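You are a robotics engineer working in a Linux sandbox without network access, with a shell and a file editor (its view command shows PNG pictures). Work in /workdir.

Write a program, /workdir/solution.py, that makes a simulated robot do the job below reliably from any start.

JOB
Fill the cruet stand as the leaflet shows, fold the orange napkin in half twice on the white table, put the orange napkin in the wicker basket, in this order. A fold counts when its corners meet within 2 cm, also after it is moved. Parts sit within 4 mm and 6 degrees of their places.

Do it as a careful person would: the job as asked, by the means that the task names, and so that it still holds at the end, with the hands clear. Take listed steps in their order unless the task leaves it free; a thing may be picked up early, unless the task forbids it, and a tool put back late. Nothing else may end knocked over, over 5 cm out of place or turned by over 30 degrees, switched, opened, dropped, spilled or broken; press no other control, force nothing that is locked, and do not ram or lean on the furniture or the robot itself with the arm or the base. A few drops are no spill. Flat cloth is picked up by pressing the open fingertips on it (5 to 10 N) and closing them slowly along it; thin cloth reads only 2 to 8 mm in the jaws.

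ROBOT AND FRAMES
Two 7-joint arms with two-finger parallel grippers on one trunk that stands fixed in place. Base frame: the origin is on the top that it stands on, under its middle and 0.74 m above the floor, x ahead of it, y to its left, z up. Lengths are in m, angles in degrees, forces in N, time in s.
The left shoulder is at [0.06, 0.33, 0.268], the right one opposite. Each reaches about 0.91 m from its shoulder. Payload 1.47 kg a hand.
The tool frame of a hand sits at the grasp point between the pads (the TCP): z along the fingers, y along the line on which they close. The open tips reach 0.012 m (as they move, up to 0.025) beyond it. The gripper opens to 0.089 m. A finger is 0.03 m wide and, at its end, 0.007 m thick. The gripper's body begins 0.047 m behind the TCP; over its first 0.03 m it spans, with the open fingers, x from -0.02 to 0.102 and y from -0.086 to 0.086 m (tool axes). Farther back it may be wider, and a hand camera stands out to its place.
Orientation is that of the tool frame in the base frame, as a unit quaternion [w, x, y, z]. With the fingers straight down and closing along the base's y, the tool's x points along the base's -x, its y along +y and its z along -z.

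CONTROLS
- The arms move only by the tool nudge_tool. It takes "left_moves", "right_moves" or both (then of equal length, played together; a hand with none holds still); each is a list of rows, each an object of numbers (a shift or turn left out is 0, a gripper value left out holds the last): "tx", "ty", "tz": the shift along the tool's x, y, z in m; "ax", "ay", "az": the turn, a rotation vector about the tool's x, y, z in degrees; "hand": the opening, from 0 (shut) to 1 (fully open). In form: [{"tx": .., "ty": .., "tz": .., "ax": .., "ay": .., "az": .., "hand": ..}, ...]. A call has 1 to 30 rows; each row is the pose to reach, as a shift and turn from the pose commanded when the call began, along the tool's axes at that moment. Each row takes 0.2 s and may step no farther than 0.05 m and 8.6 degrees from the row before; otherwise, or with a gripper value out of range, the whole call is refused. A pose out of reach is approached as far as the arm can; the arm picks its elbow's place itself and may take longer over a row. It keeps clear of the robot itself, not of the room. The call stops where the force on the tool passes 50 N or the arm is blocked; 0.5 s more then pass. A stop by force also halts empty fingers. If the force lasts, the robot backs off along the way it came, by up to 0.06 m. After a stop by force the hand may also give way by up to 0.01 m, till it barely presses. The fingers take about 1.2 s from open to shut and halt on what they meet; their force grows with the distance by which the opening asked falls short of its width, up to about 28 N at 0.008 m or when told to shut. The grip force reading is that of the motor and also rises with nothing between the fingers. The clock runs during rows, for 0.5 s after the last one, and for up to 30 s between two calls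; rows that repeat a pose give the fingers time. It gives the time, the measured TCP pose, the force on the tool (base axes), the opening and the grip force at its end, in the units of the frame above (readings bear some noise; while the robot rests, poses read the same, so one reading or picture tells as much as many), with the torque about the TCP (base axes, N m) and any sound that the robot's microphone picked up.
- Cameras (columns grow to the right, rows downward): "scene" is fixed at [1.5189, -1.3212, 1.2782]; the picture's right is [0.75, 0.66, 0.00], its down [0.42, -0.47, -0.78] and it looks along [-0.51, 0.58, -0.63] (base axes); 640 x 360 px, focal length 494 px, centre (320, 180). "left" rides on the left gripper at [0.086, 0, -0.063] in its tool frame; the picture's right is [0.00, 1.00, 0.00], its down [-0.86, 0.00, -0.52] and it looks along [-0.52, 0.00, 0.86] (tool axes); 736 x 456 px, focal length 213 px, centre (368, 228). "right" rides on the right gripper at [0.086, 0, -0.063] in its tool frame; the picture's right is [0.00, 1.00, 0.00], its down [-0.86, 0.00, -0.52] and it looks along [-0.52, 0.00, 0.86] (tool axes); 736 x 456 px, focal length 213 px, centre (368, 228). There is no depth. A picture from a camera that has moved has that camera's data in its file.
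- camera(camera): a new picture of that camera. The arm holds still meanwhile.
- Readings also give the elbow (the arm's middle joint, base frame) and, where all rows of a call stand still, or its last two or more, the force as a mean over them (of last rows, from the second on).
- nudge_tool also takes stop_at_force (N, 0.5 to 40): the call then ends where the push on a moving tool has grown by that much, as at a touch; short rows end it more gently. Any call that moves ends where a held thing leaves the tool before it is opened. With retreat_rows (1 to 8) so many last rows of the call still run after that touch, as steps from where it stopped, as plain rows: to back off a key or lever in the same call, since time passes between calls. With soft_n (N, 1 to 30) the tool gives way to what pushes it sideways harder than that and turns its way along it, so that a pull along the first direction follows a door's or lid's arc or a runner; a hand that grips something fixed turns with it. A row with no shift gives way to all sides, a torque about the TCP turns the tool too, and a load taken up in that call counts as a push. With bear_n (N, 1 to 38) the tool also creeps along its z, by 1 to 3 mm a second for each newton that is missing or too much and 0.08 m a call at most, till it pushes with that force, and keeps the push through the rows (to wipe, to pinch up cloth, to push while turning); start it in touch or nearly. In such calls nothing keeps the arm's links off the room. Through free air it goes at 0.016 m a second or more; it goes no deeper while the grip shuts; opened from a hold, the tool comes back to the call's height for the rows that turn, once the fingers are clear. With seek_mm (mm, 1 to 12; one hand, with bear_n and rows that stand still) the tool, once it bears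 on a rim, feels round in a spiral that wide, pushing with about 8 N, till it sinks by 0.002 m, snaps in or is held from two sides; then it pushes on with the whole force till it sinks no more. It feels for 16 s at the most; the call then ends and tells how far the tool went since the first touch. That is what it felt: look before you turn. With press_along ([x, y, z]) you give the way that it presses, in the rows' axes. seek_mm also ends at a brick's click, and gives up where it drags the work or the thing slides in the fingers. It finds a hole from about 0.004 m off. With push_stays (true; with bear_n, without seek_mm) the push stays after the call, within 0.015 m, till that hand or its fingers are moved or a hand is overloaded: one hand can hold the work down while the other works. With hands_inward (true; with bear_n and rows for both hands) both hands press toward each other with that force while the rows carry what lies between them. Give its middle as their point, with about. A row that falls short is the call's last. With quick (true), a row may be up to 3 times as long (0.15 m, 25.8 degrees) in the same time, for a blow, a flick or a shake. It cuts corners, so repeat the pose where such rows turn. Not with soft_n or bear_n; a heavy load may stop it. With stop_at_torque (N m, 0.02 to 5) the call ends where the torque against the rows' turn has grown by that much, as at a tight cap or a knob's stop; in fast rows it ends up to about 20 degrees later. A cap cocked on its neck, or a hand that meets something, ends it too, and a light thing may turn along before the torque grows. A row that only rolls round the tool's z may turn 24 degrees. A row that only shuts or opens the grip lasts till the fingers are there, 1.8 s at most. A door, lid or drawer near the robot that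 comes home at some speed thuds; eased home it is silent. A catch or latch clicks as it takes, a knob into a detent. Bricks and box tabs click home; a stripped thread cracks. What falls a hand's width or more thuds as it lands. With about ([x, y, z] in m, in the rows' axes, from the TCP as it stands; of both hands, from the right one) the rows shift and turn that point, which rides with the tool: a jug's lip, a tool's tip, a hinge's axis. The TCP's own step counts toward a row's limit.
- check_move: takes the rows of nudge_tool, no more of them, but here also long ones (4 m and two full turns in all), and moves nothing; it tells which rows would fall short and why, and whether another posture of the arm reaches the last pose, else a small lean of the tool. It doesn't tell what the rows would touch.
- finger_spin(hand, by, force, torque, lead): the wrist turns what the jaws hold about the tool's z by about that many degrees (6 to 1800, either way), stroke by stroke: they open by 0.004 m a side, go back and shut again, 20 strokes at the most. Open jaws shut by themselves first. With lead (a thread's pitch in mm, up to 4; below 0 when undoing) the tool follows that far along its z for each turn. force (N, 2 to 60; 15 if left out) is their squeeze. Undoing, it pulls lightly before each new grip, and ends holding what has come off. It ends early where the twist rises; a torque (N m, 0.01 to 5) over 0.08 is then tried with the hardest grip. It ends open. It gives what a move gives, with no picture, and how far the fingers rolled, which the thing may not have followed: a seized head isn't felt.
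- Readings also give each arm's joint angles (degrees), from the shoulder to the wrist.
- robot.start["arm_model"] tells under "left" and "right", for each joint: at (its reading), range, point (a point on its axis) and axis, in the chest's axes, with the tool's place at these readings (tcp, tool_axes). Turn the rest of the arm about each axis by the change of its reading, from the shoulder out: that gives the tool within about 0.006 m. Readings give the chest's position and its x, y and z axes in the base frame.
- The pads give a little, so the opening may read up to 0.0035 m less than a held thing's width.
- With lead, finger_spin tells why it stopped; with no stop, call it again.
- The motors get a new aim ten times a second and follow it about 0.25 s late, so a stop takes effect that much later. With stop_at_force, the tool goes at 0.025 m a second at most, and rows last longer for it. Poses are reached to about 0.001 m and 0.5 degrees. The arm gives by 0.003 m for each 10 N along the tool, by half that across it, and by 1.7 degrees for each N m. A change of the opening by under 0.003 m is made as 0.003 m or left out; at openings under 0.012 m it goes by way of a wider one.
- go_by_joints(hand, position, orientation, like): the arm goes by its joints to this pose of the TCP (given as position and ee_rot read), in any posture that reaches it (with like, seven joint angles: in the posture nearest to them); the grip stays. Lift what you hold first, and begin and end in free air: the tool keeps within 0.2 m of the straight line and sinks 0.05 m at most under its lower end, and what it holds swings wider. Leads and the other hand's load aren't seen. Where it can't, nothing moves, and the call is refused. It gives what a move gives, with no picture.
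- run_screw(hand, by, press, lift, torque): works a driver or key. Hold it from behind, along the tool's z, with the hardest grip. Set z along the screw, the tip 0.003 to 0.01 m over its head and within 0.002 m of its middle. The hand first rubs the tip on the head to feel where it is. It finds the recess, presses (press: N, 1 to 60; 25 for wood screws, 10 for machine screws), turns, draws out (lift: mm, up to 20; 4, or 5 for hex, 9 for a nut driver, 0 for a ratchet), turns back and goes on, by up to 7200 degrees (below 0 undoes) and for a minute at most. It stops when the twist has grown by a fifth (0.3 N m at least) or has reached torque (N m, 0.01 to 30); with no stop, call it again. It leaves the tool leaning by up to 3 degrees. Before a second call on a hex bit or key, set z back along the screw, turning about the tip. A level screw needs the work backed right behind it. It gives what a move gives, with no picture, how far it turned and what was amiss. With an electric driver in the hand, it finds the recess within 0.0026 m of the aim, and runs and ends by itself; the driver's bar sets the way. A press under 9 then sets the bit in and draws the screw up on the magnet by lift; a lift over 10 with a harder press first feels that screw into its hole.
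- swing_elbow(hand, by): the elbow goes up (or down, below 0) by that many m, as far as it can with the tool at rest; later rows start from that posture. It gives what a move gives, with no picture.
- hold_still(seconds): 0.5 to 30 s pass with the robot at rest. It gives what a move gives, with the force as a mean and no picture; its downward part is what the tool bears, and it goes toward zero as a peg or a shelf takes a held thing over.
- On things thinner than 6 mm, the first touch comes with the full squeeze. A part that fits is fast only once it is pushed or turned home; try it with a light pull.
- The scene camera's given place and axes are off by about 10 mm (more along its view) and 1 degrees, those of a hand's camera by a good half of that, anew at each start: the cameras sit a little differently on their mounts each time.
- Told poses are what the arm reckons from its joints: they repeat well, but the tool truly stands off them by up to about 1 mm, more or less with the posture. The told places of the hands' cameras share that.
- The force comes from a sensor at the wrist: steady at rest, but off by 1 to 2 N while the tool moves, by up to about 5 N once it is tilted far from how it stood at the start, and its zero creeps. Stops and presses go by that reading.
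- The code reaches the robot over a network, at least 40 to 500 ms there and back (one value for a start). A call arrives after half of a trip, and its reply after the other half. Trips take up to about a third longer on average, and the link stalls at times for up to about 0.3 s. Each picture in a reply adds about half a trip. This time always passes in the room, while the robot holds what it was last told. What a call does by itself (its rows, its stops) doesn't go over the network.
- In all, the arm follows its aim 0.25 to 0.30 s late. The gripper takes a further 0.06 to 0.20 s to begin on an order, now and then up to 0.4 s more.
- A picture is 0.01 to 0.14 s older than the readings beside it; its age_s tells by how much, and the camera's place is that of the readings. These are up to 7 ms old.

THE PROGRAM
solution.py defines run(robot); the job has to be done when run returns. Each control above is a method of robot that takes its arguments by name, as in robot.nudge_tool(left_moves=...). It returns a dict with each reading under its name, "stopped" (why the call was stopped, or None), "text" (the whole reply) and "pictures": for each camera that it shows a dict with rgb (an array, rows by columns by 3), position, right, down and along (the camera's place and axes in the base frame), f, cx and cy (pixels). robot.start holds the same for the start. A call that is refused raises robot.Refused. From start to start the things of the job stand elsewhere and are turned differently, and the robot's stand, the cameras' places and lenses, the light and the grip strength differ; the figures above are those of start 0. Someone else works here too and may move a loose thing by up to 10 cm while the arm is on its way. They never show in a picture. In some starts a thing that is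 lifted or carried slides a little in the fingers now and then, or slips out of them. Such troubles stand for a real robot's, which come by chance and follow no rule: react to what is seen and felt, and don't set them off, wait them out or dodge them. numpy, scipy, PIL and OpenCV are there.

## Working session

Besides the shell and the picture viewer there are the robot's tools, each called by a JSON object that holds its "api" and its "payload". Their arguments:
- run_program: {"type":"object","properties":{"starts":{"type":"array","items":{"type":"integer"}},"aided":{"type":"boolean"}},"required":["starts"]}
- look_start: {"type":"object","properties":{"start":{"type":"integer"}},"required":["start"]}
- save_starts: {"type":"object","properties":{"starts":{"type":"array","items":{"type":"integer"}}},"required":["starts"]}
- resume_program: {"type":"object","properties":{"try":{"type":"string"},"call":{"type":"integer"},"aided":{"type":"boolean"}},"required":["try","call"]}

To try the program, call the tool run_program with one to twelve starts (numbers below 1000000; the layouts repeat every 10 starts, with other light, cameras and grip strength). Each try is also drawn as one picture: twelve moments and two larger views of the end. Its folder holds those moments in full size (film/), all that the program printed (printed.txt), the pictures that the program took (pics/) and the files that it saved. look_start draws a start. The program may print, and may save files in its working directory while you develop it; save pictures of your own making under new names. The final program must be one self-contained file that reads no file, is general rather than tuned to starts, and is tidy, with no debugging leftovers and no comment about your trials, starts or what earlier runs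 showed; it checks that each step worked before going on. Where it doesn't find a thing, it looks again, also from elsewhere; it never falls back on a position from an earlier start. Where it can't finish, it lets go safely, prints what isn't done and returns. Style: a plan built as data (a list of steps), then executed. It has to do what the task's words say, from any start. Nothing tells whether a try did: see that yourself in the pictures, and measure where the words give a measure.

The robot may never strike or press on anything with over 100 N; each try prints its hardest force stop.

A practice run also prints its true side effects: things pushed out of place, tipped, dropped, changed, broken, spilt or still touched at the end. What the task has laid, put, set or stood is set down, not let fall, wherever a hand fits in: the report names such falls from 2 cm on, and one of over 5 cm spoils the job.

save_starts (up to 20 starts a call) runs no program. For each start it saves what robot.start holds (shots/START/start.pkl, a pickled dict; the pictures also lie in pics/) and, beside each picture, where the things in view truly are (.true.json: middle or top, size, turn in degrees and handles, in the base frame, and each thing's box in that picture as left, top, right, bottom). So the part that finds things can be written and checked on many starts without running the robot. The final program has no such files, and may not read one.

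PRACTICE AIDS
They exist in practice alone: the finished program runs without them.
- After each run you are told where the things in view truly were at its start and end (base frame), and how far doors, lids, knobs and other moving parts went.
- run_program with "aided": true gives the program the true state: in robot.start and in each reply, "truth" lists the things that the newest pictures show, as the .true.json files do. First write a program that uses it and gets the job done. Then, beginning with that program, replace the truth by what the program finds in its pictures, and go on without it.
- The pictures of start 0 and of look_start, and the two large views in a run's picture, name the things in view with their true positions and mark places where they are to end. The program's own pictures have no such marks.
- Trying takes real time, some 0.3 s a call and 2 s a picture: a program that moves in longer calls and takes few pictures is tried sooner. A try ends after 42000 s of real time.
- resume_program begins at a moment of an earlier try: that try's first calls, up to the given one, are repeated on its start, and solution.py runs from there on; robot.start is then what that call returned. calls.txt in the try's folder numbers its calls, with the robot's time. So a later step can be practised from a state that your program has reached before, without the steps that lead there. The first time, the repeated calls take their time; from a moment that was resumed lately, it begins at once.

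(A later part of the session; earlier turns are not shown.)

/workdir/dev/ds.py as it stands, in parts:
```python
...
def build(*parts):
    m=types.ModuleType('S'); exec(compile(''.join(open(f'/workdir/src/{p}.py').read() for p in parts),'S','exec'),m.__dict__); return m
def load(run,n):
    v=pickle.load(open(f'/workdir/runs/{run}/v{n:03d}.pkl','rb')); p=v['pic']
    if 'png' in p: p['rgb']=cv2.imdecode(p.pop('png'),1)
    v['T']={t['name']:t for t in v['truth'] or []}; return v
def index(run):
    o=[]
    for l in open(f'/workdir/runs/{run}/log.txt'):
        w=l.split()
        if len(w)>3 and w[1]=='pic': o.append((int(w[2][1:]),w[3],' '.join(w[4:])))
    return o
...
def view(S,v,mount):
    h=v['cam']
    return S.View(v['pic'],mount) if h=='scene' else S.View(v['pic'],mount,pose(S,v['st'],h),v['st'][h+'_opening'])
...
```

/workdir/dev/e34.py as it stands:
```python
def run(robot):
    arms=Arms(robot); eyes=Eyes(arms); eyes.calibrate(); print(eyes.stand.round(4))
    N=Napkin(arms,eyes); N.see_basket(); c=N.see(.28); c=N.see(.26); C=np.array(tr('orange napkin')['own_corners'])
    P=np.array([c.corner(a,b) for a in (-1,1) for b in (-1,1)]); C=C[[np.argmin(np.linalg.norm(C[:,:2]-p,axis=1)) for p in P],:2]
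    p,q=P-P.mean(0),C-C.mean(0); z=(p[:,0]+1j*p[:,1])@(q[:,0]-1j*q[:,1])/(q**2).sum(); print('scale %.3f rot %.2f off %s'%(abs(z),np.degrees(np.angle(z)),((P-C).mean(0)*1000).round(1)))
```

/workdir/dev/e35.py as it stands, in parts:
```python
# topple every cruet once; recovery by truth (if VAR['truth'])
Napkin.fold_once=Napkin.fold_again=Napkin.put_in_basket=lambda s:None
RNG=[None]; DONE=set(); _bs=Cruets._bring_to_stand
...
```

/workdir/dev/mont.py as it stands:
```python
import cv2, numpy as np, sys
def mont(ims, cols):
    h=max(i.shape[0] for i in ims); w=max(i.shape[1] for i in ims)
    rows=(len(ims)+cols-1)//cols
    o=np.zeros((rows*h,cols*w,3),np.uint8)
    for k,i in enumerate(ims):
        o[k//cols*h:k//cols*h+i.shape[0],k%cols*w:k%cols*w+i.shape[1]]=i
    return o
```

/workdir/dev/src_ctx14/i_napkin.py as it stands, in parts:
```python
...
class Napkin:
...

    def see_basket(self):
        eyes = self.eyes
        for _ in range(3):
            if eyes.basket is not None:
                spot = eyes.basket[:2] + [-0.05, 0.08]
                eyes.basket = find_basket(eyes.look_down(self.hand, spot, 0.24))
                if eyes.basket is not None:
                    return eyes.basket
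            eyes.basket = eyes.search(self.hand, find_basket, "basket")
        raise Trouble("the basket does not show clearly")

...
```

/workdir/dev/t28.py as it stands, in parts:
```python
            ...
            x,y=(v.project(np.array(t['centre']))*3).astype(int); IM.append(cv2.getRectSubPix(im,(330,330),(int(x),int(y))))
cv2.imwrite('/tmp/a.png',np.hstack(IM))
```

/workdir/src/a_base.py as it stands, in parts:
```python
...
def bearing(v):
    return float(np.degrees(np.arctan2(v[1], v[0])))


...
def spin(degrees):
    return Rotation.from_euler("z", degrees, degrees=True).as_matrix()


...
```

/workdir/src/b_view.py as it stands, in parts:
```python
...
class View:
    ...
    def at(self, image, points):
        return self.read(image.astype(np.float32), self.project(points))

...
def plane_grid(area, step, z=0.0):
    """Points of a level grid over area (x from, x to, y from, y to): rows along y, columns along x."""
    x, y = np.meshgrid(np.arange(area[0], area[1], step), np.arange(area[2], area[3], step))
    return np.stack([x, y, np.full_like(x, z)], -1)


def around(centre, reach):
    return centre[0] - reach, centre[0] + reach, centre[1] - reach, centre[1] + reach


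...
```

{"api": "run_program", "payload": {"starts": [2,5,6,13,21,23,24,27,29,30,38,39], "aided": true}}

```text
start 2: the program ran to its end; ended at 487 s after 258 calls; force stops 0; side effects: none; picture: runs/048_start2/film.png
truly, at the start (base frame, m): cruet stand middle [0.485, -0.249, 0.082], turned 91.0 degrees; table oil bottle middle [0.639, -0.441, 0.068], turned 93.0 degrees; green sauce bottle middle [0.729, -0.436, 0.068], turned 93.0 degrees; table vinegar bottle middle [0.549, -0.446, 0.068], turned 93.0 degrees; table salt shaker middle [0.608, -0.518, 0.037], turned 93.0 degrees; table pepper shaker middle [0.748, -0.51, 0.037], turned 93.0 degrees; table paprika shaker middle [0.538, -0.521, 0.037], turned 93.0 degrees; toothpick holder middle [0.678, -0.514, 0.037], turned 93.0 degrees; orange napkin middle [0.619, 0.246, 0.0], its own corners [[0.805, 0.078, 0.001], [0.784, 0.421, 0.001], [0.442, 0.407, 0.001], [0.463, 0.064, 0.001]], 100% lying open; white table top [0.39, -0.125, 0.0], turned 90.0 degrees; wicker basket inside top [0.699, -0.117, 0.004], turned 88.0 degrees; cruet leaflet middle [0.239, -0.46, 0.133], turned 93.0 degrees; wicker basket middle [0.699, -0.117, 0.019], turned 88.0 degrees
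truly, at the end (base frame, m): cruet stand middle [0.485, -0.249, 0.082], turned 91.0 degrees; table oil bottle middle [0.462, -0.322, 0.078], turned 104.0 degrees; green sauce bottle middle [0.461, -0.249, 0.078], turned 102.0 degrees; table vinegar bottle middle [0.46, -0.178, 0.078], turned 107.0 degrees; table salt shaker middle [0.528, -0.333, 0.047], turned 113.0 degrees; table pepper shaker middle [0.528, -0.277, 0.047], turned 108.0 degrees; table paprika shaker middle [0.527, -0.221, 0.047], turned 115.0 degrees; toothpick holder middle [0.527, -0.165, 0.047], turned 110.0 degrees; orange napkin middle [0.692, -0.144, 0.009], its own corners [[0.79, -0.082, 0.006], [0.787, -0.078, 0.005], [0.788, -0.081, 0.005], [0.781, -0.082, 0.006]], 26% lying open; white table top [0.39, -0.125, 0.0], turned 90.0 degrees; wicker basket inside top [0.699, -0.117, 0.004], turned 88.0 degrees; wicker basket middle [0.699, -0.117, 0.019], turned 88.0 degrees; brown cruet tray middle [0.641, -0.474, 0.006], turned 93.0 degrees; cruet leaflet middle [0.239, -0.46, 0.133], turned 93.0 degrees
truly, parts that move: burger press plunger slides from 0 (shut) to 85 (open) mm: -0 at the start, -0 to -0 on the way, -0 at the end; salad spinner basket turns from 0 (shut) to 360 (open) degrees: -0 at the start, -0 to -0 on the way, -0 at the end; salad spinner lid turns from 0 (shut) to 105 (open) degrees: -0 at the start, -0 to -0 on the way, -0 at the end
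The stand is filled, and the napkin lies folded in the basket.
o 1.9 2.4  F1 R (-8,4) L (5,-5) | o 3.6  F2 (-6,7) (2,-2) (-2,2) MAX 12 z 31 | o 3.1  BASKET (-9,0) (-2,1) (-3,4) MAX 9 z 34 |

start 5: the program ran to its end; ended at 490 s after 265 calls; force stops 0; side effects: none; picture: runs/048_start5/film.png
truly, at the start (base frame, m): cruet stand middle [0.485, -0.095, 0.082], turned 90.0 degrees; table oil bottle middle [0.651, -0.292, 0.068], turned 80.0 degrees; green sauce bottle middle [0.739, -0.307, 0.068], turned 80.0 degrees; table vinegar bottle middle [0.562, -0.276, 0.068], turned 80.0 degrees; table salt shaker middle [0.603, -0.36, 0.037], turned 80.0 degrees; table pepper shaker middle [0.741, -0.384, 0.037], turned 80.0 degrees; table paprika shaker middle [0.534, -0.348, 0.037], turned 80.0 degrees; toothpick holder middle [0.672, -0.372, 0.037], turned 80.0 degrees; orange napkin middle [0.665, 0.389, 0.0], its own corners [[0.834, 0.204, 0.001], [0.846, 0.547, 0.001], [0.505, 0.567, 0.001], [0.492, 0.223, 0.001]], 100% lying open; white table top [0.39, 0.025, 0.0], turned 90.0 degrees; wicker basket inside top [0.706, -0.007, 0.004], turned 98.0 degrees; cruet leaflet middle [0.249, -0.325, 0.133], turned 100.0 degrees
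truly, at the end (base frame, m): cruet stand middle [0.486, -0.095, 0.082], turned 90.0 degrees; table oil bottle middle [0.461, -0.167, 0.078], turned 77.0 degrees; green sauce bottle middle [0.461, -0.094, 0.078], turned 78.0 degrees; table vinegar bottle middle [0.461, -0.022, 0.078], turned 74.0 degrees; table salt shaker middle [0.528, -0.179, 0.047], turned 82.0 degrees; table pepper shaker middle [0.528, -0.124, 0.047], turned 84.0 degrees; table paprika shaker middle [0.527, -0.067, 0.047], turned 82.0 degrees; toothpick holder middle [0.529, -0.011, 0.047], turned 84.0 degrees; orange napkin middle [0.694, -0.029, 0.009], its own corners [[0.764, 0.056, 0.007], [0.762, 0.061, 0.005], [0.768, 0.061, 0.005], [0.763, 0.057, 0.007]], 26% lying open; white table top [0.39, 0.025, 0.0], turned 90.0 degrees; wicker basket inside top [0.706, -0.007, 0.004], turned 98.0 degrees; wicker basket middle [0.706, -0.007, 0.019], turned 98.0 degrees; cruet leaflet middle [0.249, -0.325, 0.133], turned 100.0 degrees; brown cruet tray middle [0.645, -0.325, 0.006], turned 80.0 degrees
truly, parts that move: burger press plunger slides from 0 (shut) to 85 (open) mm: -0 at the start, -0 to -0 on the way, -0 at the end; salad spinner lid turns from 0 (shut) to 105 (open) degrees: -0 at the start, -0 to -0 on the way, -0 at the end; salad spinner basket turns from 0 (shut) to 360 (open) degrees: -0 at the start, -0 to -0 on the way, -0 at the end; salad spinner crank turns from 0 (shut) to 360 (open) degrees: -0 at the start, -0 to -0 on the way, -0 at the end
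The stand is filled, and the napkin lies folded in the basket.
peppe rim x2  o 1.9 2.4  F1 R (-5,4) L (5,-4) | o 5.3  F2 (-3,5) (1,1) (-5,5) MAX 7 z 31 | o 2.9  BASKET (-1,1) (4,5) (-2,5) MAX 6 z 42 |

start 6: the program ran to its end; ended at 506 s after 257 calls; force stops 0; side effects: none; picture: runs/048_start6/film.png
truly, at the start (base frame, m): cruet stand middle [0.485, -0.145, 0.082], turned 90.0 degrees; table oil bottle middle [0.662, -0.338, 0.068], turned 80.0 degrees; green sauce bottle middle [0.75, -0.353, 0.068], turned 80.0 degrees; table vinegar bottle middle [0.573, -0.323, 0.068], turned 80.0 degrees; table salt shaker middle [0.615, -0.406, 0.037], turned 80.0 degrees; table pepper shaker middle [0.753, -0.429, 0.037], turned 80.0 degrees; table paprika shaker middle [0.546, -0.395, 0.037], turned 80.0 degrees; toothpick holder middle [0.684, -0.418, 0.037], turned 80.0 degrees; orange napkin middle [0.582, 0.348, 0.0], its own corners [[0.793, 0.213, 0.001], [0.716, 0.548, 0.001], [0.381, 0.478, 0.001], [0.458, 0.143, 0.001]], 100% lying open; white table top [0.39, -0.025, 0.0], turned 90.0 degrees; wicker basket inside top [0.693, -0.042, 0.004], turned 92.0 degrees; cruet leaflet middle [0.254, -0.394, 0.133], turned 90.0 degrees
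truly, at the end (base frame, m): cruet stand middle [0.485, -0.145, 0.082], turned 90.0 degrees; table oil bottle middle [0.461, -0.216, 0.078], turned 81.0 degrees; green sauce bottle middle [0.461, -0.145, 0.078], turned 82.0 degrees; table vinegar bottle middle [0.461, -0.073, 0.078], turned 80.0 degrees; table salt shaker middle [0.527, -0.229, 0.047], turned 88.0 degrees; table pepper shaker middle [0.527, -0.173, 0.047], turned 88.0 degrees; table paprika shaker middle [0.528, -0.117, 0.047], turned 87.0 degrees; toothpick holder middle [0.528, -0.061, 0.047], turned 88.0 degrees; orange napkin middle [0.672, -0.055, 0.008], its own corners [[0.744, 0.032, 0.008], [0.743, 0.035, 0.005], [0.744, 0.033, 0.006], [0.737, 0.035, 0.006]], 26% lying open; white table top [0.39, -0.025, 0.0], turned 90.0 degrees; wicker basket inside top [0.693, -0.042, 0.004], turned 92.0 degrees; wicker basket middle [0.693, -0.042, 0.019], turned 92.0 degrees; cruet leaflet middle [0.254, -0.394, 0.133], turned 90.0 degrees; brown cruet tray middle [0.656, -0.371, 0.006], turned 80.0 degrees
truly, parts that move: burger press plunger slides from 0 (shut) to 85 (open) mm: -0 at the start, -0 to -0 on the way, -0 at the end; salad spinner basket turns from 0 (shut) to 360 (open) degrees: -0 at the start, -0 to -0 on the way, -0 at the end; salad spinner lid turns from 0 (shut) to 105 (open) degrees: -0 at the start, -0 to -0 on the way, -0 at the end; salad spinner crank turns from 0 (shut) to 360 (open) degrees: -0 at the start, -0 to -0 on the way, -0 at the end
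The stand is filled, and the napkin lies folded in the basket.
papri rim x1  o 2.4 2.0  F1 R (-8,4) L (4,-3) | o 4.0  F2 (-7,7) (0,-2) (-4,1) MAX 11 z 29 | o 10.3  BASKET (-7,3) (0,1) (-1,3) MAX 7 z 37 |

start 13: the program ran to its end; ended at 332 s after 181 calls; force stops 0; side effects: none; picture: runs/048_start13/film.png
truly, at the start (base frame, m): cruet stand middle [0.466, 0.052, 0.082], turned 91.0 degrees; table oil bottle middle [0.665, -0.168, 0.068], turned 87.0 degrees; green sauce bottle middle [0.755, -0.174, 0.068], turned 87.0 degrees; table vinegar bottle middle [0.575, -0.163, 0.068], turned 87.0 degrees; table salt shaker middle [0.626, -0.241, 0.037], turned 87.0 degrees; table pepper shaker middle [0.766, -0.249, 0.037], turned 87.0 degrees; table paprika shaker middle [0.556, -0.237, 0.037], turned 87.0 degrees; toothpick holder middle [0.696, -0.245, 0.037], turned 87.0 degrees; orange napkin middle [0.645, 0.561, 0.0], its own corners [[0.838, 0.402, 0.001], [0.802, 0.743, 0.001], [0.461, 0.714, 0.001], [0.497, 0.372, 0.001]], 100% lying open; white table top [0.39, 0.175, 0.0], turned 90.0 degrees; wicker basket inside top [0.71, 0.126, 0.004], turned 93.0 degrees; cruet leaflet middle [0.258, -0.163, 0.133], turned 97.0 degrees
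truly, at the end (base frame, m): cruet stand middle [0.488, 0.104, 0.082], turned 91.0 degrees; table oil bottle middle [0.464, 0.032, 0.078], turned 72.0 degrees; green sauce bottle middle [0.465, 0.104, 0.078], turned 75.0 degrees; table vinegar bottle middle [0.464, 0.176, 0.078], turned 69.0 degrees; table salt shaker middle [0.531, 0.019, 0.047], turned 78.0 degrees; table pepper shaker middle [0.531, 0.076, 0.047], turned 81.0 degrees; table paprika shaker middle [0.529, 0.132, 0.047], turned 76.0 degrees; toothpick holder middle [0.633, 0.15, 0.02], turned 93.0 degrees; orange napkin middle [0.645, 0.561, 0.0], its own corners [[0.838, 0.402, 0.001], [0.802, 0.743, 0.001], [0.461, 0.714, 0.001], [0.497, 0.372, 0.001]], 100% lying open; white table top [0.39, 0.175, 0.0], turned 90.0 degrees; wicker basket inside top [0.71, 0.126, 0.004], turned 93.0 degrees; wicker basket middle [0.71, 0.126, 0.019], turned 93.0 degrees; brown cruet tray middle [0.663, -0.201, 0.006], turned 87.0 degrees; burger press plunger middle [0.49, 0.92, 0.302], slid to -0.0 (shut 0.0, open 0.085)
truly, parts that move: burger press plunger slides from 0 (shut) to 85 (open) mm: -0 at the start, -0 to -0 on the way, -0 at the end
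Could not put the toothpick holder in its ring: the right hand fell short of its goal
Not done: put the toothpick holder in its ring; fold the napkin in half; fold the napkin in half again; put the napkin in the basket
The right hand could not be taken clear: the right hand fell short of its goal
oil b rim x1  peppe rim x5  tooth pick: None tooth carry: the right hand fell short of its goal

start 21: the program ran to its end; ended at 461 s after 268 calls; force stops 0; side effects: none; picture: runs/048_start21/film.png
truly, at the start (base frame, m): cruet stand middle [0.485, -0.045, 0.082], turned 90.0 degrees; table oil bottle middle [0.684, -0.261, 0.068], turned 88.0 degrees; green sauce bottle middle [0.774, -0.265, 0.068], turned 88.0 degrees; table vinegar bottle middle [0.594, -0.257, 0.068], turned 88.0 degrees; table salt shaker middle [0.646, -0.334, 0.037], turned 88.0 degrees; table pepper shaker middle [0.785, -0.34, 0.037], turned 88.0 degrees; table paprika shaker middle [0.576, -0.331, 0.037], turned 88.0 degrees; toothpick holder middle [0.716, -0.337, 0.037], turned 88.0 degrees; orange napkin middle [0.612, 0.437, 0.0], its own corners [[0.8, 0.272, 0.001], [0.774, 0.615, 0.001], [0.433, 0.595, 0.001], [0.459, 0.252, 0.001]], 100% lying open; white table top [0.39, 0.075, 0.0], turned 90.0 degrees; wicker basket inside top [0.693, 0.087, 0.004], turned 91.0 degrees; cruet leaflet middle [0.27, -0.297, 0.133], turned 90.0 degrees
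truly, at the end (base frame, m): cruet stand middle [0.485, -0.045, 0.082], turned 90.0 degrees; table oil bottle middle [0.46, -0.117, 0.078], turned 81.0 degrees; green sauce bottle middle [0.46, -0.046, 0.078], turned 82.0 degrees; table vinegar bottle middle [0.461, 0.026, 0.078], turned 80.0 degrees; table salt shaker middle [0.527, -0.129, 0.047], turned 85.0 degrees; table pepper shaker middle [0.526, -0.072, 0.047], turned 81.0 degrees; table paprika shaker middle [0.526, -0.017, 0.047], turned 85.0 degrees; toothpick holder middle [0.526, 0.04, 0.047], turned 86.0 degrees; orange napkin middle [0.671, 0.085, 0.009], its own corners [[0.728, 0.178, 0.007], [0.732, 0.18, 0.005], [0.729, 0.182, 0.005], [0.719, 0.189, 0.005]], 26% lying open; white table top [0.39, 0.075, 0.0], turned 90.0 degrees; wicker basket inside top [0.693, 0.087, 0.004], turned 91.0 degrees; wicker basket middle [0.693, 0.087, 0.019], turned 91.0 degrees; cruet leaflet middle [0.27, -0.297, 0.133], turned 90.0 degrees; brown cruet tray middle [0.682, -0.294, 0.006], turned 88.0 degrees
truly, parts that move: burger press plunger slides from 0 (shut) to 85 (open) mm: -0 at the start, -0 to -0 on the way, -0 at the end; take-away box inner wall turns from 90 (shut) to 0 (open) degrees: 0 at the start, 0 to 0 on the way, 0 at the end; salad spinner lid turns from 0 (shut) to 105 (open) degrees: -0 at the start, -0 to -0 on the way, -0 at the end; salad spinner basket turns from 0 (shut) to 360 (open) degrees: -0 at the start, -0 to -0 on the way, -0 at the end
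The stand is filled, and the napkin lies folded in the basket.
peppe setdown o 2.4 2.4  F1 R (-9,6) L (-1,-1) | o 4.1  F2 (-10,6) (0,-5) (1,-4) MAX 14 z 30 | o 2.8  BASKET (-9,11) (1,4) (4,2) MAX 15 z 37 |

start 23: the program ran to its end; ended at 474 s after 249 calls; force stops 0; side effects: none; picture: runs/048_start23/film.png
truly, at the start (base frame, m): cruet stand middle [0.466, 0.052, 0.082], turned 91.0 degrees; table oil bottle middle [0.665, -0.168, 0.068], turned 87.0 degrees; green sauce bottle middle [0.755, -0.174, 0.068], turned 87.0 degrees; table vinegar bottle middle [0.575, -0.163, 0.068], turned 87.0 degrees; table salt shaker middle [0.626, -0.241, 0.037], turned 87.0 degrees; table pepper shaker middle [0.766, -0.249, 0.037], turned 87.0 degrees; table paprika shaker middle [0.556, -0.237, 0.037], turned 87.0 degrees; toothpick holder middle [0.696, -0.245, 0.037], turned 87.0 degrees; orange napkin middle [0.645, 0.561, 0.0], its own corners [[0.838, 0.402, 0.001], [0.802, 0.743, 0.001], [0.461, 0.714, 0.001], [0.497, 0.372, 0.001]], 100% lying open; white table top [0.39, 0.175, 0.0], turned 90.0 degrees; wicker basket inside top [0.71, 0.126, 0.004], turned 93.0 degrees
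truly, at the end (base frame, m): cruet stand middle [0.466, 0.052, 0.082], turned 91.0 degrees; table oil bottle middle [0.442, -0.019, 0.078], turned 72.0 degrees; green sauce bottle middle [0.443, 0.052, 0.078], turned 74.0 degrees; table vinegar bottle middle [0.442, 0.125, 0.078], turned 69.0 degrees; table salt shaker middle [0.51, -0.032, 0.047], turned 79.0 degrees; table pepper shaker middle [0.509, 0.026, 0.047], turned 81.0 degrees; table paprika shaker middle [0.508, 0.081, 0.047], turned 77.0 degrees; toothpick holder middle [0.508, 0.137, 0.047], turned 81.0 degrees; orange napkin middle [0.694, 0.111, 0.008], its own corners [[0.761, 0.201, 0.007], [0.761, 0.206, 0.005], [0.762, 0.203, 0.006], [0.757, 0.203, 0.007]], 26% lying open; white table top [0.39, 0.175, 0.0], turned 90.0 degrees; wicker basket inside top [0.71, 0.126, 0.004], turned 93.0 degrees; wicker basket middle [0.71, 0.126, 0.019], turned 93.0 degrees; cruet leaflet middle [0.258, -0.163, 0.133], turned 97.0 degrees; brown cruet tray middle [0.663, -0.201, 0.006], turned 87.0 degrees
truly, parts that move: burger press plunger slides from 0 (shut) to 85 (open) mm: -0 at the start, -0 to -0 on the way, -0 at the end; take-away box inner wall turns from 90 (shut) to 0 (open) degrees: 0 at the start, 0 to 0 on the way, 0 at the end; salad spinner basket turns from 0 (shut) to 360 (open) degrees: -0 at the start, -0 to -0 on the way, -0 at the end; salad spinner lid turns from 0 (shut) to 105 (open) degrees: -0 at the start, -0 to -0 on the way, -0 at the end
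The stand is filled, and the napkin lies folded in the basket.
o 2.4 2.0  F1 R (-5,5) L (5,-3) | o 4.4  F2 (-5,6) (0,-2) (-4,1) MAX 9 z 29 | o 10.0  BASKET (-4,2) (1,2) (0,5) MAX 5 z 34 |

start 24: the program ran to its end; ended at 409 s after 205 calls; force stops 0; side effects: basket napkin is still touched; picture: runs/048_start24/film.png
truly, at the start (base frame, m): cruet stand middle [0.485, 0.005, 0.082], turned 90.0 degrees; table oil bottle middle [0.636, -0.18, 0.068], turned 98.0 degrees; green sauce bottle middle [0.725, -0.168, 0.068], turned 98.0 degrees; table vinegar bottle middle [0.547, -0.192, 0.068], turned 98.0 degrees; table salt shaker middle [0.611, -0.259, 0.037], turned 98.0 degrees; table pepper shaker middle [0.75, -0.241, 0.037], turned 98.0 degrees; table paprika shaker middle [0.542, -0.268, 0.037], turned 98.0 degrees; toothpick holder middle [0.68, -0.25, 0.037], turned 98.0 degrees; orange napkin middle [0.647, 0.527, 0.0], its own corners [[0.813, 0.34, 0.001], [0.83, 0.683, 0.001], [0.489, 0.707, 0.001], [0.472, 0.364, 0.001]], 100% lying open; white table top [0.39, 0.125, 0.0], turned 90.0 degrees; wicker basket inside top [0.699, 0.159, 0.004], turned 95.0 degrees; cruet leaflet middle [0.252, -0.215, 0.133], turned 87.0 degrees; brown cruet tray middle [0.64, -0.213, 0.006], turned 98.0 degrees; wicker basket middle [0.699, 0.159, 0.019], turned 95.0 degrees
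truly, at the end (base frame, m): cruet stand middle [0.487, 0.006, 0.082], turned 90.0 degrees; table oil bottle middle [0.464, -0.066, 0.078], turned 83.0 degrees; green sauce bottle middle [0.463, 0.006, 0.078], turned 84.0 degrees; table vinegar bottle middle [0.463, 0.078, 0.078], turned 82.0 degrees; table salt shaker middle [0.529, -0.079, 0.047], turned 91.0 degrees; table pepper shaker middle [0.53, -0.023, 0.047], turned 90.0 degrees; table paprika shaker middle [0.529, 0.034, 0.047], turned 90.0 degrees; toothpick holder middle [0.529, 0.089, 0.047], turned 90.0 degrees; orange napkin middle [0.477, 0.422, 0.072], its own corners [[0.542, 0.242, 0.001], [0.564, 0.584, 0.001], [0.464, 0.57, 0.203], [0.447, 0.268, 0.161]], 37% lying open; white table top [0.39, 0.125, 0.0], turned 90.0 degrees; wicker basket inside top [0.699, 0.159, 0.004], turned 95.0 degrees; wicker basket middle [0.699, 0.159, 0.019], turned 95.0 degrees; burger press plunger middle [0.49, 0.87, 0.302], slid to -0.0 (shut 0.0, open 0.085)
truly, parts that move: burger press plunger slides from 0 (shut) to 85 (open) mm: -0 at the start, -0 to -0 on the way, -0 at the end; salad spinner basket turns from 0 (shut) to 360 (open) degrees: -0 at the start, -0 to -0 on the way, -0 at the end
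Could not fold the napkin in half: the right hand cannot reach [0.57 0.31 0.01]
Not done: fold the napkin in half; fold the napkin in half again; put the napkin in the basket
salt  rim x2  peppe rim x1  tooth rim x1  o 2.3 2.3

start 27: the program ran to its end; ended at 634 s after 342 calls; force stops 0; side effects: none; picture: runs/048_start27/film.png
truly, at the start (base frame, m): cruet stand middle [0.485, -0.145, 0.082], turned 90.0 degrees; table oil bottle middle [0.654, -0.335, 0.068], turned 94.0 degrees; green sauce bottle middle [0.744, -0.329, 0.068], turned 94.0 degrees; table vinegar bottle middle [0.564, -0.341, 0.068], turned 94.0 degrees; table salt shaker middle [0.624, -0.412, 0.037], turned 94.0 degrees; table pepper shaker middle [0.764, -0.402, 0.037], turned 94.0 degrees; table paprika shaker middle [0.555, -0.417, 0.037], turned 94.0 degrees; toothpick holder middle [0.694, -0.407, 0.037], turned 94.0 degrees; orange napkin middle [0.653, 0.349, 0.0], its own corners [[0.836, 0.178, 0.001], [0.821, 0.521, 0.001], [0.479, 0.513, 0.001], [0.494, 0.169, 0.001]], 100% lying open; white table top [0.39, -0.025, 0.0], turned 90.0 degrees; wicker basket inside top [0.694, -0.01, 0.004], turned 88.0 degrees; cruet leaflet middle [0.227, -0.361, 0.133], turned 92.0 degrees; wicker basket middle [0.694, -0.01, 0.019], turned 88.0 degrees
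truly, at the end (base frame, m): cruet stand middle [0.486, -0.145, 0.082], turned 90.0 degrees; table oil bottle middle [0.462, -0.217, 0.078], turned 94.0 degrees; green sauce bottle middle [0.461, -0.145, 0.078], turned 98.0 degrees; table vinegar bottle middle [0.461, -0.074, 0.078], turned 100.0 degrees; table salt shaker middle [0.529, -0.228, 0.047], turned 102.0 degrees; table pepper shaker middle [0.529, -0.173, 0.047], turned 100.0 degrees; table paprika shaker middle [0.527, -0.117, 0.047], turned 104.0 degrees; toothpick holder middle [0.529, -0.061, 0.047], turned 56.0 degrees; orange napkin middle [0.681, -0.027, 0.008], its own corners [[0.766, 0.047, 0.007], [0.766, 0.053, 0.005], [0.767, 0.05, 0.006], [0.758, 0.049, 0.007]], 26% lying open; white table top [0.39, -0.025, 0.0], turned 90.0 degrees; wicker basket inside top [0.694, -0.01, 0.004], turned 88.0 degrees; wicker basket middle [0.694, -0.01, 0.019], turned 88.0 degrees; brown cruet tray middle [0.656, -0.368, 0.006], turned 94.0 degrees; cruet leaflet middle [0.227, -0.361, 0.133], turned 92.0 degrees
truly, parts that move: burger press plunger slides from 0 (shut) to 85 (open) mm: -0 at the start, -0 to -0 on the way, -0 at the end; salad spinner basket turns from 0 (shut) to 360 (open) degrees: -0 at the start, -0 to -0 on the way, -0 at the end; salad spinner lid turns from 0 (shut) to 105 (open) degrees: -0 at the start, -0 to -0 on the way, -0 at the end
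The stand is filled, and the napkin lies folded in the basket.
green pick: stopped in row 5 (right hand): the held thing left the tool; the commanded pose is now the measured one vineg pick: stopped in row 5 (right hand): the held thing left the tool; the commanded pose is now the measured one vineg rim x2  peppe rim x1  tooth carry: stopped in row 9 (right hand): the held thing left the tool; the commanded pose is now the measured one o 2.0 2.4  F1 R (-7,4) L (3,-2) | o 4.0  F2 (-6,6) (3,-2) (0,1) MAX 12 z 32 | o 2.7  BASKET (-8,2) (1,3) (0,6) MAX 9 z 35 |

start 29: the program ran to its end; ended at 521 s after 291 calls; force stops 0; side effects: none; picture: runs/048_start29/film.png
truly, at the start (base frame, m): cruet stand middle [0.464, -0.236, 0.082], turned 92.0 degrees; table oil bottle middle [0.669, -0.44, 0.068], turned 94.0 degrees; green sauce bottle middle [0.759, -0.433, 0.068], turned 94.0 degrees; table vinegar bottle middle [0.579, -0.446, 0.068], turned 94.0 degrees; table salt shaker middle [0.639, -0.517, 0.037], turned 94.0 degrees; table pepper shaker middle [0.779, -0.507, 0.037], turned 94.0 degrees; table paprika shaker middle [0.57, -0.522, 0.037], turned 94.0 degrees; toothpick holder middle [0.709, -0.512, 0.037], turned 94.0 degrees; orange napkin middle [0.611, 0.243, 0.0], its own corners [[0.772, 0.051, 0.001], [0.798, 0.394, 0.001], [0.458, 0.427, 0.001], [0.432, 0.084, 0.001]], 100% lying open; white table top [0.39, -0.125, 0.0], turned 90.0 degrees; wicker basket inside top [0.706, -0.089, 0.004], turned 88.0 degrees; cruet leaflet middle [0.261, -0.465, 0.133], turned 93.0 degrees
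truly, at the end (base frame, m): cruet stand middle [0.464, -0.236, 0.082], turned 92.0 degrees; table oil bottle middle [0.442, -0.309, 0.078], turned 106.0 degrees; green sauce bottle middle [0.441, -0.237, 0.078], turned 102.0 degrees; table vinegar bottle middle [0.438, -0.165, 0.078], turned 109.0 degrees; table salt shaker middle [0.508, -0.319, 0.047], turned 114.0 degrees; table pepper shaker middle [0.507, -0.263, 0.047], turned 106.0 degrees; table paprika shaker middle [0.505, -0.207, 0.047], turned 117.0 degrees; toothpick holder middle [0.504, -0.151, 0.047], turned 112.0 degrees; orange napkin middle [0.703, -0.111, 0.008], its own corners [[0.799, -0.046, 0.005], [0.795, -0.036, 0.005], [0.791, -0.035, 0.006], [0.782, -0.041, 0.007]], 27% lying open; white table top [0.39, -0.125, 0.0], turned 90.0 degrees; wicker basket inside top [0.706, -0.089, 0.004], turned 88.0 degrees; wicker basket middle [0.706, -0.089, 0.019], turned 88.0 degrees; cruet leaflet middle [0.261, -0.465, 0.133], turned 93.0 degrees; brown cruet tray middle [0.671, -0.473, 0.006], turned 94.0 degrees
truly, parts that move: burger press plunger slides from 0 (shut) to 85 (open) mm: -0 at the start, -0 to -0 on the way, -0 at the end; salad spinner basket turns from 0 (shut) to 360 (open) degrees: -0 at the start, -0 to -0 on the way, -0 at the end; salad spinner lid turns from 0 (shut) to 105 (open) degrees: -0 at the start, -0 to -0 on the way, -0 at the end; salad spinner crank turns from 0 (shut) to 360 (open) degrees: -0 at the start, -0 to -0 on the way, -0 at the end
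The stand is filled, and the napkin lies folded in the basket.
oil b rim x1  peppe setdown tooth rim x1  o 2.5 2.1  F1 R (-15,5) L (-5,-2) | o 4.0  F2 (-16,4) (-8,-2) (-2,0) MAX 16 z 35 | o 3.6  BASKET (-17,5) (-8,11) (-4,10) MAX 17 z 34 |

start 30: the program ran to its end; ended at 568 s after 299 calls; force stops 0; side effects: none; picture: runs/048_start30/film.png
truly, at the start (base frame, m): cruet stand middle [0.485, -0.145, 0.082], turned 90.0 degrees; table oil bottle middle [0.676, -0.338, 0.068], turned 81.0 degrees; green sauce bottle middle [0.765, -0.353, 0.068], turned 81.0 degrees; table vinegar bottle middle [0.587, -0.323, 0.068], turned 81.0 degrees; table salt shaker middle [0.629, -0.406, 0.037], turned 81.0 degrees; table pepper shaker middle [0.767, -0.429, 0.037], turned 81.0 degrees; table paprika shaker middle [0.56, -0.394, 0.037], turned 81.0 degrees; toothpick holder middle [0.698, -0.418, 0.037], turned 81.0 degrees; orange napkin middle [0.663, 0.375, 0.0], its own corners [[0.838, 0.196, 0.001], [0.839, 0.54, 0.001], [0.497, 0.547, 0.001], [0.496, 0.203, 0.001]], 100% lying open; white table top [0.39, -0.025, 0.0], turned 90.0 degrees; wicker basket inside top [0.7, 0.006, 0.004], turned 94.0 degrees; cruet leaflet middle [0.229, -0.368, 0.133], turned 86.0 degrees
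truly, at the end (base frame, m): cruet stand middle [0.486, -0.145, 0.082], turned 90.0 degrees; table oil bottle middle [0.462, -0.216, 0.078], turned 81.0 degrees; green sauce bottle middle [0.461, -0.145, 0.078], turned 82.0 degrees; table vinegar bottle middle [0.462, -0.072, 0.078], turned 79.0 degrees; table salt shaker middle [0.528, -0.228, 0.047], turned 88.0 degrees; table pepper shaker middle [0.528, -0.172, 0.047], turned 89.0 degrees; table paprika shaker middle [0.528, -0.116, 0.047], turned -122.0 degrees; toothpick holder middle [0.528, -0.06, 0.047], turned 84.0 degrees; orange napkin middle [0.694, -0.013, 0.008], its own corners [[0.784, 0.061, 0.005], [0.768, 0.077, 0.005], [0.771, 0.074, 0.007], [0.767, 0.066, 0.007]], 26% lying open; white table top [0.39, -0.025, 0.0], turned 90.0 degrees; wicker basket inside top [0.7, 0.006, 0.004], turned 94.0 degrees; wicker basket middle [0.7, 0.006, 0.019], turned 94.0 degrees; cruet leaflet middle [0.229, -0.368, 0.133], turned 86.0 degrees; brown cruet tray middle [0.671, -0.37, 0.006], turned 81.0 degrees
truly, parts that move: burger press plunger slides from 0 (shut) to 85 (open) mm: -0 at the start, -0 to -0 on the way, -0 at the end; take-away box inner wall turns from 90 (shut) to 0 (open) degrees: 0 at the start, 0 to 0 on the way, 0 at the end; salad spinner basket turns from 0 (shut) to 360 (open) degrees: -0 at the start, -0 to -0 on the way, -0 at the end; salad spinner lid turns from 0 (shut) to 105 (open) degrees: -0 at the start, -0 to -0 on the way, -0 at the end
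The stand is filled, and the napkin lies folded in the basket.
papri carry: stopped in row 1 (right hand): the held thing left the tool; the commanded pose is now the measured one o 2.4 2.4  F1 R (-7,4) L (3,-3) | o 3.6  F2 (-7,7) (-1,0) (-4,3) MAX 9 z 31 | o 4.8  BASKET (-17,5) (-13,13) (-16,16) MAX 22 z 32 |

start 38: the program ran to its end; ended at 589 s after 325 calls; force stops 0; side effects: none; picture: runs/048_start38/film.png
truly, at the start (base frame, m): cruet stand middle [0.472, -0.242, 0.082], turned 89.0 degrees; table oil bottle middle [0.676, -0.435, 0.068], turned 96.0 degrees; green sauce bottle middle [0.765, -0.425, 0.068], turned 96.0 degrees; table vinegar bottle middle [0.586, -0.445, 0.068], turned 96.0 degrees; table salt shaker middle [0.649, -0.514, 0.037], turned 96.0 degrees; table pepper shaker middle [0.788, -0.498, 0.037], turned 96.0 degrees; table paprika shaker middle [0.58, -0.521, 0.037], turned 96.0 degrees; toothpick holder middle [0.719, -0.506, 0.037], turned 96.0 degrees; orange napkin middle [0.638, 0.286, 0.0], its own corners [[0.808, 0.102, 0.001], [0.818, 0.445, 0.001], [0.477, 0.463, 0.001], [0.466, 0.119, 0.001]], 100% lying open; white table top [0.39, -0.125, 0.0], turned 90.0 degrees; wicker basket inside top [0.697, -0.11, 0.004], turned 100.0 degrees; cruet leaflet middle [0.269, -0.472, 0.133], turned 95.0 degrees
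truly, at the end (base frame, m): cruet stand middle [0.472, -0.242, 0.082], turned 89.0 degrees; table oil bottle middle [0.447, -0.313, 0.078], turned 104.0 degrees; green sauce bottle middle [0.448, -0.242, 0.078], turned 97.0 degrees; table vinegar bottle middle [0.451, -0.169, 0.078], turned 110.0 degrees; table salt shaker middle [0.513, -0.326, 0.047], turned 112.0 degrees; table pepper shaker middle [0.514, -0.27, 0.047], turned 105.0 degrees; table paprika shaker middle [0.516, -0.214, 0.047], turned 116.0 degrees; toothpick holder middle [0.517, -0.158, 0.047], turned 110.0 degrees; orange napkin middle [0.689, -0.125, 0.008], its own corners [[0.76, -0.036, 0.006], [0.751, -0.029, 0.005], [0.75, -0.033, 0.006], [0.743, -0.023, 0.005]], 27% lying open; white table top [0.39, -0.125, 0.0], turned 90.0 degrees; wicker basket inside top [0.697, -0.11, 0.004], turned 100.0 degrees; wicker basket middle [0.697, -0.11, 0.019], turned 100.0 degrees; cruet leaflet middle [0.269, -0.472, 0.133], turned 95.0 degrees; brown cruet tray middle [0.679, -0.468, 0.006], turned 96.0 degrees
truly, parts that move: burger press plunger slides from 0 (shut) to 85 (open) mm: -0 at the start, -0 to -0 on the way, -0 at the end; salad spinner lid turns from 0 (shut) to 105 (open) degrees: -0 at the start, -0 to -0 on the way, -0 at the end; salad spinner basket turns from 0 (shut) to 360 (open) degrees: -0 at the start, -0 to -0 on the way, -0 at the end
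The stand is filled, and the napkin lies folded in the basket.
green pick: stopped in row 5 (right hand): the held thing left the tool; the commanded pose is now the measured one green rim x1  peppe setdown papri pick: stopped in row 5 (right hand): the held thing left the tool; the commanded pose is now the measured one o 2.3 2.0  F1 R (-11,4) L (2,-5) | o 4.0  F2 (-14,7) (-4,-6) (-5,-1) MAX 16 z 31 | o 2.6  BASKET (-17,13) (-10,3) (-9,7) MAX 21 z 36 |

start 39: the program ran to its end; ended at 552 s after 289 calls; force stops 0; side effects: none; picture: runs/048_start39/film.png
truly, at the start (base frame, m): cruet stand middle [0.464, -0.236, 0.082], turned 92.0 degrees; table oil bottle middle [0.669, -0.44, 0.068], turned 94.0 degrees; green sauce bottle middle [0.759, -0.433, 0.068], turned 94.0 degrees; table vinegar bottle middle [0.579, -0.446, 0.068], turned 94.0 degrees; table salt shaker middle [0.639, -0.517, 0.037], turned 94.0 degrees; table pepper shaker middle [0.779, -0.507, 0.037], turned 94.0 degrees; table paprika shaker middle [0.57, -0.522, 0.037], turned 94.0 degrees; toothpick holder middle [0.709, -0.512, 0.037], turned 94.0 degrees; orange napkin middle [0.611, 0.243, 0.0], its own corners [[0.772, 0.051, 0.001], [0.798, 0.394, 0.001], [0.458, 0.427, 0.001], [0.432, 0.084, 0.001]], 100% lying open; white table top [0.39, -0.125, 0.0], turned 90.0 degrees; wicker basket inside top [0.706, -0.089, 0.004], turned 88.0 degrees; cruet leaflet middle [0.261, -0.465, 0.133], turned 93.0 degrees
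truly, at the end (base frame, m): cruet stand middle [0.464, -0.235, 0.082], turned 91.0 degrees; table oil bottle middle [0.442, -0.308, 0.078], turned 106.0 degrees; green sauce bottle middle [0.44, -0.236, 0.078], turned 104.0 degrees; table vinegar bottle middle [0.439, -0.164, 0.078], turned 109.0 degrees; table salt shaker middle [0.507, -0.318, 0.047], turned 114.0 degrees; table pepper shaker middle [0.507, -0.262, 0.047], turned 106.0 degrees; table paprika shaker middle [0.505, -0.205, 0.047], turned 117.0 degrees; toothpick holder middle [0.505, -0.15, 0.047], turned 112.0 degrees; orange napkin middle [0.7, -0.102, 0.008], its own corners [[0.795, -0.038, 0.006], [0.78, -0.021, 0.005], [0.783, -0.021, 0.006], [0.782, -0.023, 0.007]], 28% lying open; white table top [0.39, -0.125, 0.0], turned 90.0 degrees; wicker basket inside top [0.706, -0.089, 0.004], turned 88.0 degrees; wicker basket middle [0.706, -0.089, 0.019], turned 88.0 degrees; cruet leaflet middle [0.261, -0.465, 0.133], turned 93.0 degrees; brown cruet tray middle [0.671, -0.473, 0.006], turned 94.0 degrees
truly, parts that move: burger press plunger slides from 0 (shut) to 85 (open) mm: -0 at the start, -0 to -0 on the way, -0 at the end; take-away box inner wall turns from 90 (shut) to 0 (open) degrees: 0 at the start, 0 to 0 on the way, 0 at the end; salad spinner basket turns from 0 (shut) to 360 (open) degrees: -0 at the start, -0 to -0 on the way, -0 at the end; salad spinner lid turns from 0 (shut) to 105 (open) degrees: -0 at the start, -0 to -0 on the way, -0 at the end; salad spinner crank turns from 0 (shut) to 360 (open) degrees: -0 at the start, -0 to -0 on the way, -0 at the end
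The stand is filled, and the napkin lies folded in the basket.
salt  rim x2  peppe setdown tooth rim x2  o 2.0 2.0  F1 R (-3,6) L (4,-1) | o 4.5  F2 (-3,5) (0,-1) (-3,1) MAX 7 z 31 | o 12.5  BASKET (-13,15) (-12,17) (-15,17) MAX 22 z 35 |
```

```bash
cd /workdir
cd dev; cat > t29.py <<'EOF'
from ds import *
import os,re
S=build('a_base','b_view')
IM=[]
for run in sys.argv[1:]:
    ix=index(run); IX=None; out=[]
    for n,c,t in ix:
        if not t.startswith(('fold','put_in_basket')): continue
        v=load(run,n); T=v['T'].get('orange napkin')
        if not T: continue
        C=np.array(T['own_corners'])
        if IX is None: IX=[int(np.argmax((C-C.mean(0))[:,:2]@np.array(d))) for d in [(-1,-1),(-1,1),(1,-1),(1,1)]]
        if t.startswith('put_in_basket') and 'see_basket' not in t:
            n4=C[IX]; mid=np.array(T['centre'])[:2]; ang=S.bearing(n4.mean(0)[:2]-mid)-45; R=S.spin(ang)
            out.append('%s a%d '%(t.split('/')[-1][:6],ang)+' '.join('(%d,%d)'%tuple(np.round(1000*((n4[k]-n4[3])@R)[:2])) for k in(1,0,2)))
            last=v
    print(run,'L2 L3 L4 rel L1:',' | '.join(out))
    V=view(S,last,last['mount']); b=np.array(last['T']['wicker basket']['centre']); G=S.plane_grid(S.around(b,.14),.0007,.01)
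    im=np.clip(V.at(V.tone,G)*230,0,255).astype(np.uint8)[::-1,:,::-1].copy(); cv2.putText(im,run,(3,14),0,.5,(0,0,0),1); IM.append(im[:400,:400])
while len(IM)%4: IM.append(IM[0]*0)
cv2.imwrite('/tmp/a.png',np.vstack([np.hstack(IM[i:i+4]) for i in range(0,len(IM),4)]))
EOF
python t29.py 048_start{30,39,38,29,2,23,6,21}
```

```text
048_start30 L2 L3 L4 rel L1: look_d a-2 (3,-3) (-3,4) (4,-3) | look_d a45 (3,-3) (-3,4) (4,-2) | _hem_c a45 (3,-3) (-3,4) (4,-2) | look_d a1 (3,-3) (-1,-11) (16,-16)
048_start39 L2 L3 L4 rel L1: look_d a-2 (3,-2) (0,4) (3,-1) | look_d a40 (3,-1) (0,4) (3,-1) | _hem_c a40 (3,-1) (0,4) (3,-1) | look_d a-3 (3,0) (2,-2) (16,-16)
048_start38 L2 L3 L4 rel L1: look_d a-1 (1,-5) (-9,8) (5,1) | look_d a50 (0,-5) (-9,8) (4,1) | _hem_c a50 (0,-5) (-9,8) (4,1) | look_d a11 (-2,-4) (-7,8) (7,-9)
048_start29 L2 L3 L4 rel L1: look_d a-2 (-6,-2) (-14,3) (2,0) | look_d a40 (-6,-2) (-13,3) (3,0) | _hem_c a40 (-6,-2) (-13,3) (3,0) | look_d a-6 (-4,1) (-12,-6) (5,-10)
048_start2 L2 L3 L4 rel L1: look_d a-2 (4,-4) (-4,5) (2,-2) | look_d a38 (3,-4) (-4,4) (2,-2) | _hem_c a38 (3,-4) (-4,4) (2,-2) | look_d a-11 (2,-3) (-5,-5) (4,-3)
048_start23 L2 L3 L4 rel L1: look_d a-2 (4,-3) (-1,5) (4,-1) | look_d a44 (4,-3) (-1,5) (5,-1) | _hem_c a44 (4,-3) (-1,5) (5,-1) | look_d a9 (1,-3) (-4,-2) (-1,-5)
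048_start6 L2 L3 L4 rel L1: look_d a-2 (4,-3) (-3,6) (4,-1) | look_d a43 (4,-3) (-4,6) (4,-1) | _hem_c a43 (4,-3) (-4,6) (4,-1) | look_d a6 (1,-2) (-6,1) (1,-3)
048_start21 L2 L3 L4 rel L1: look_d a-1 (-1,-1) (-11,10) (-1,4) | look_d a41 (-1,-1) (-12,9) (-1,3) | _hem_c a41 (-1,-1) (-12,9) (-1,3) | look_d a15 (-2,3) (-10,12) (-4,-1)
```

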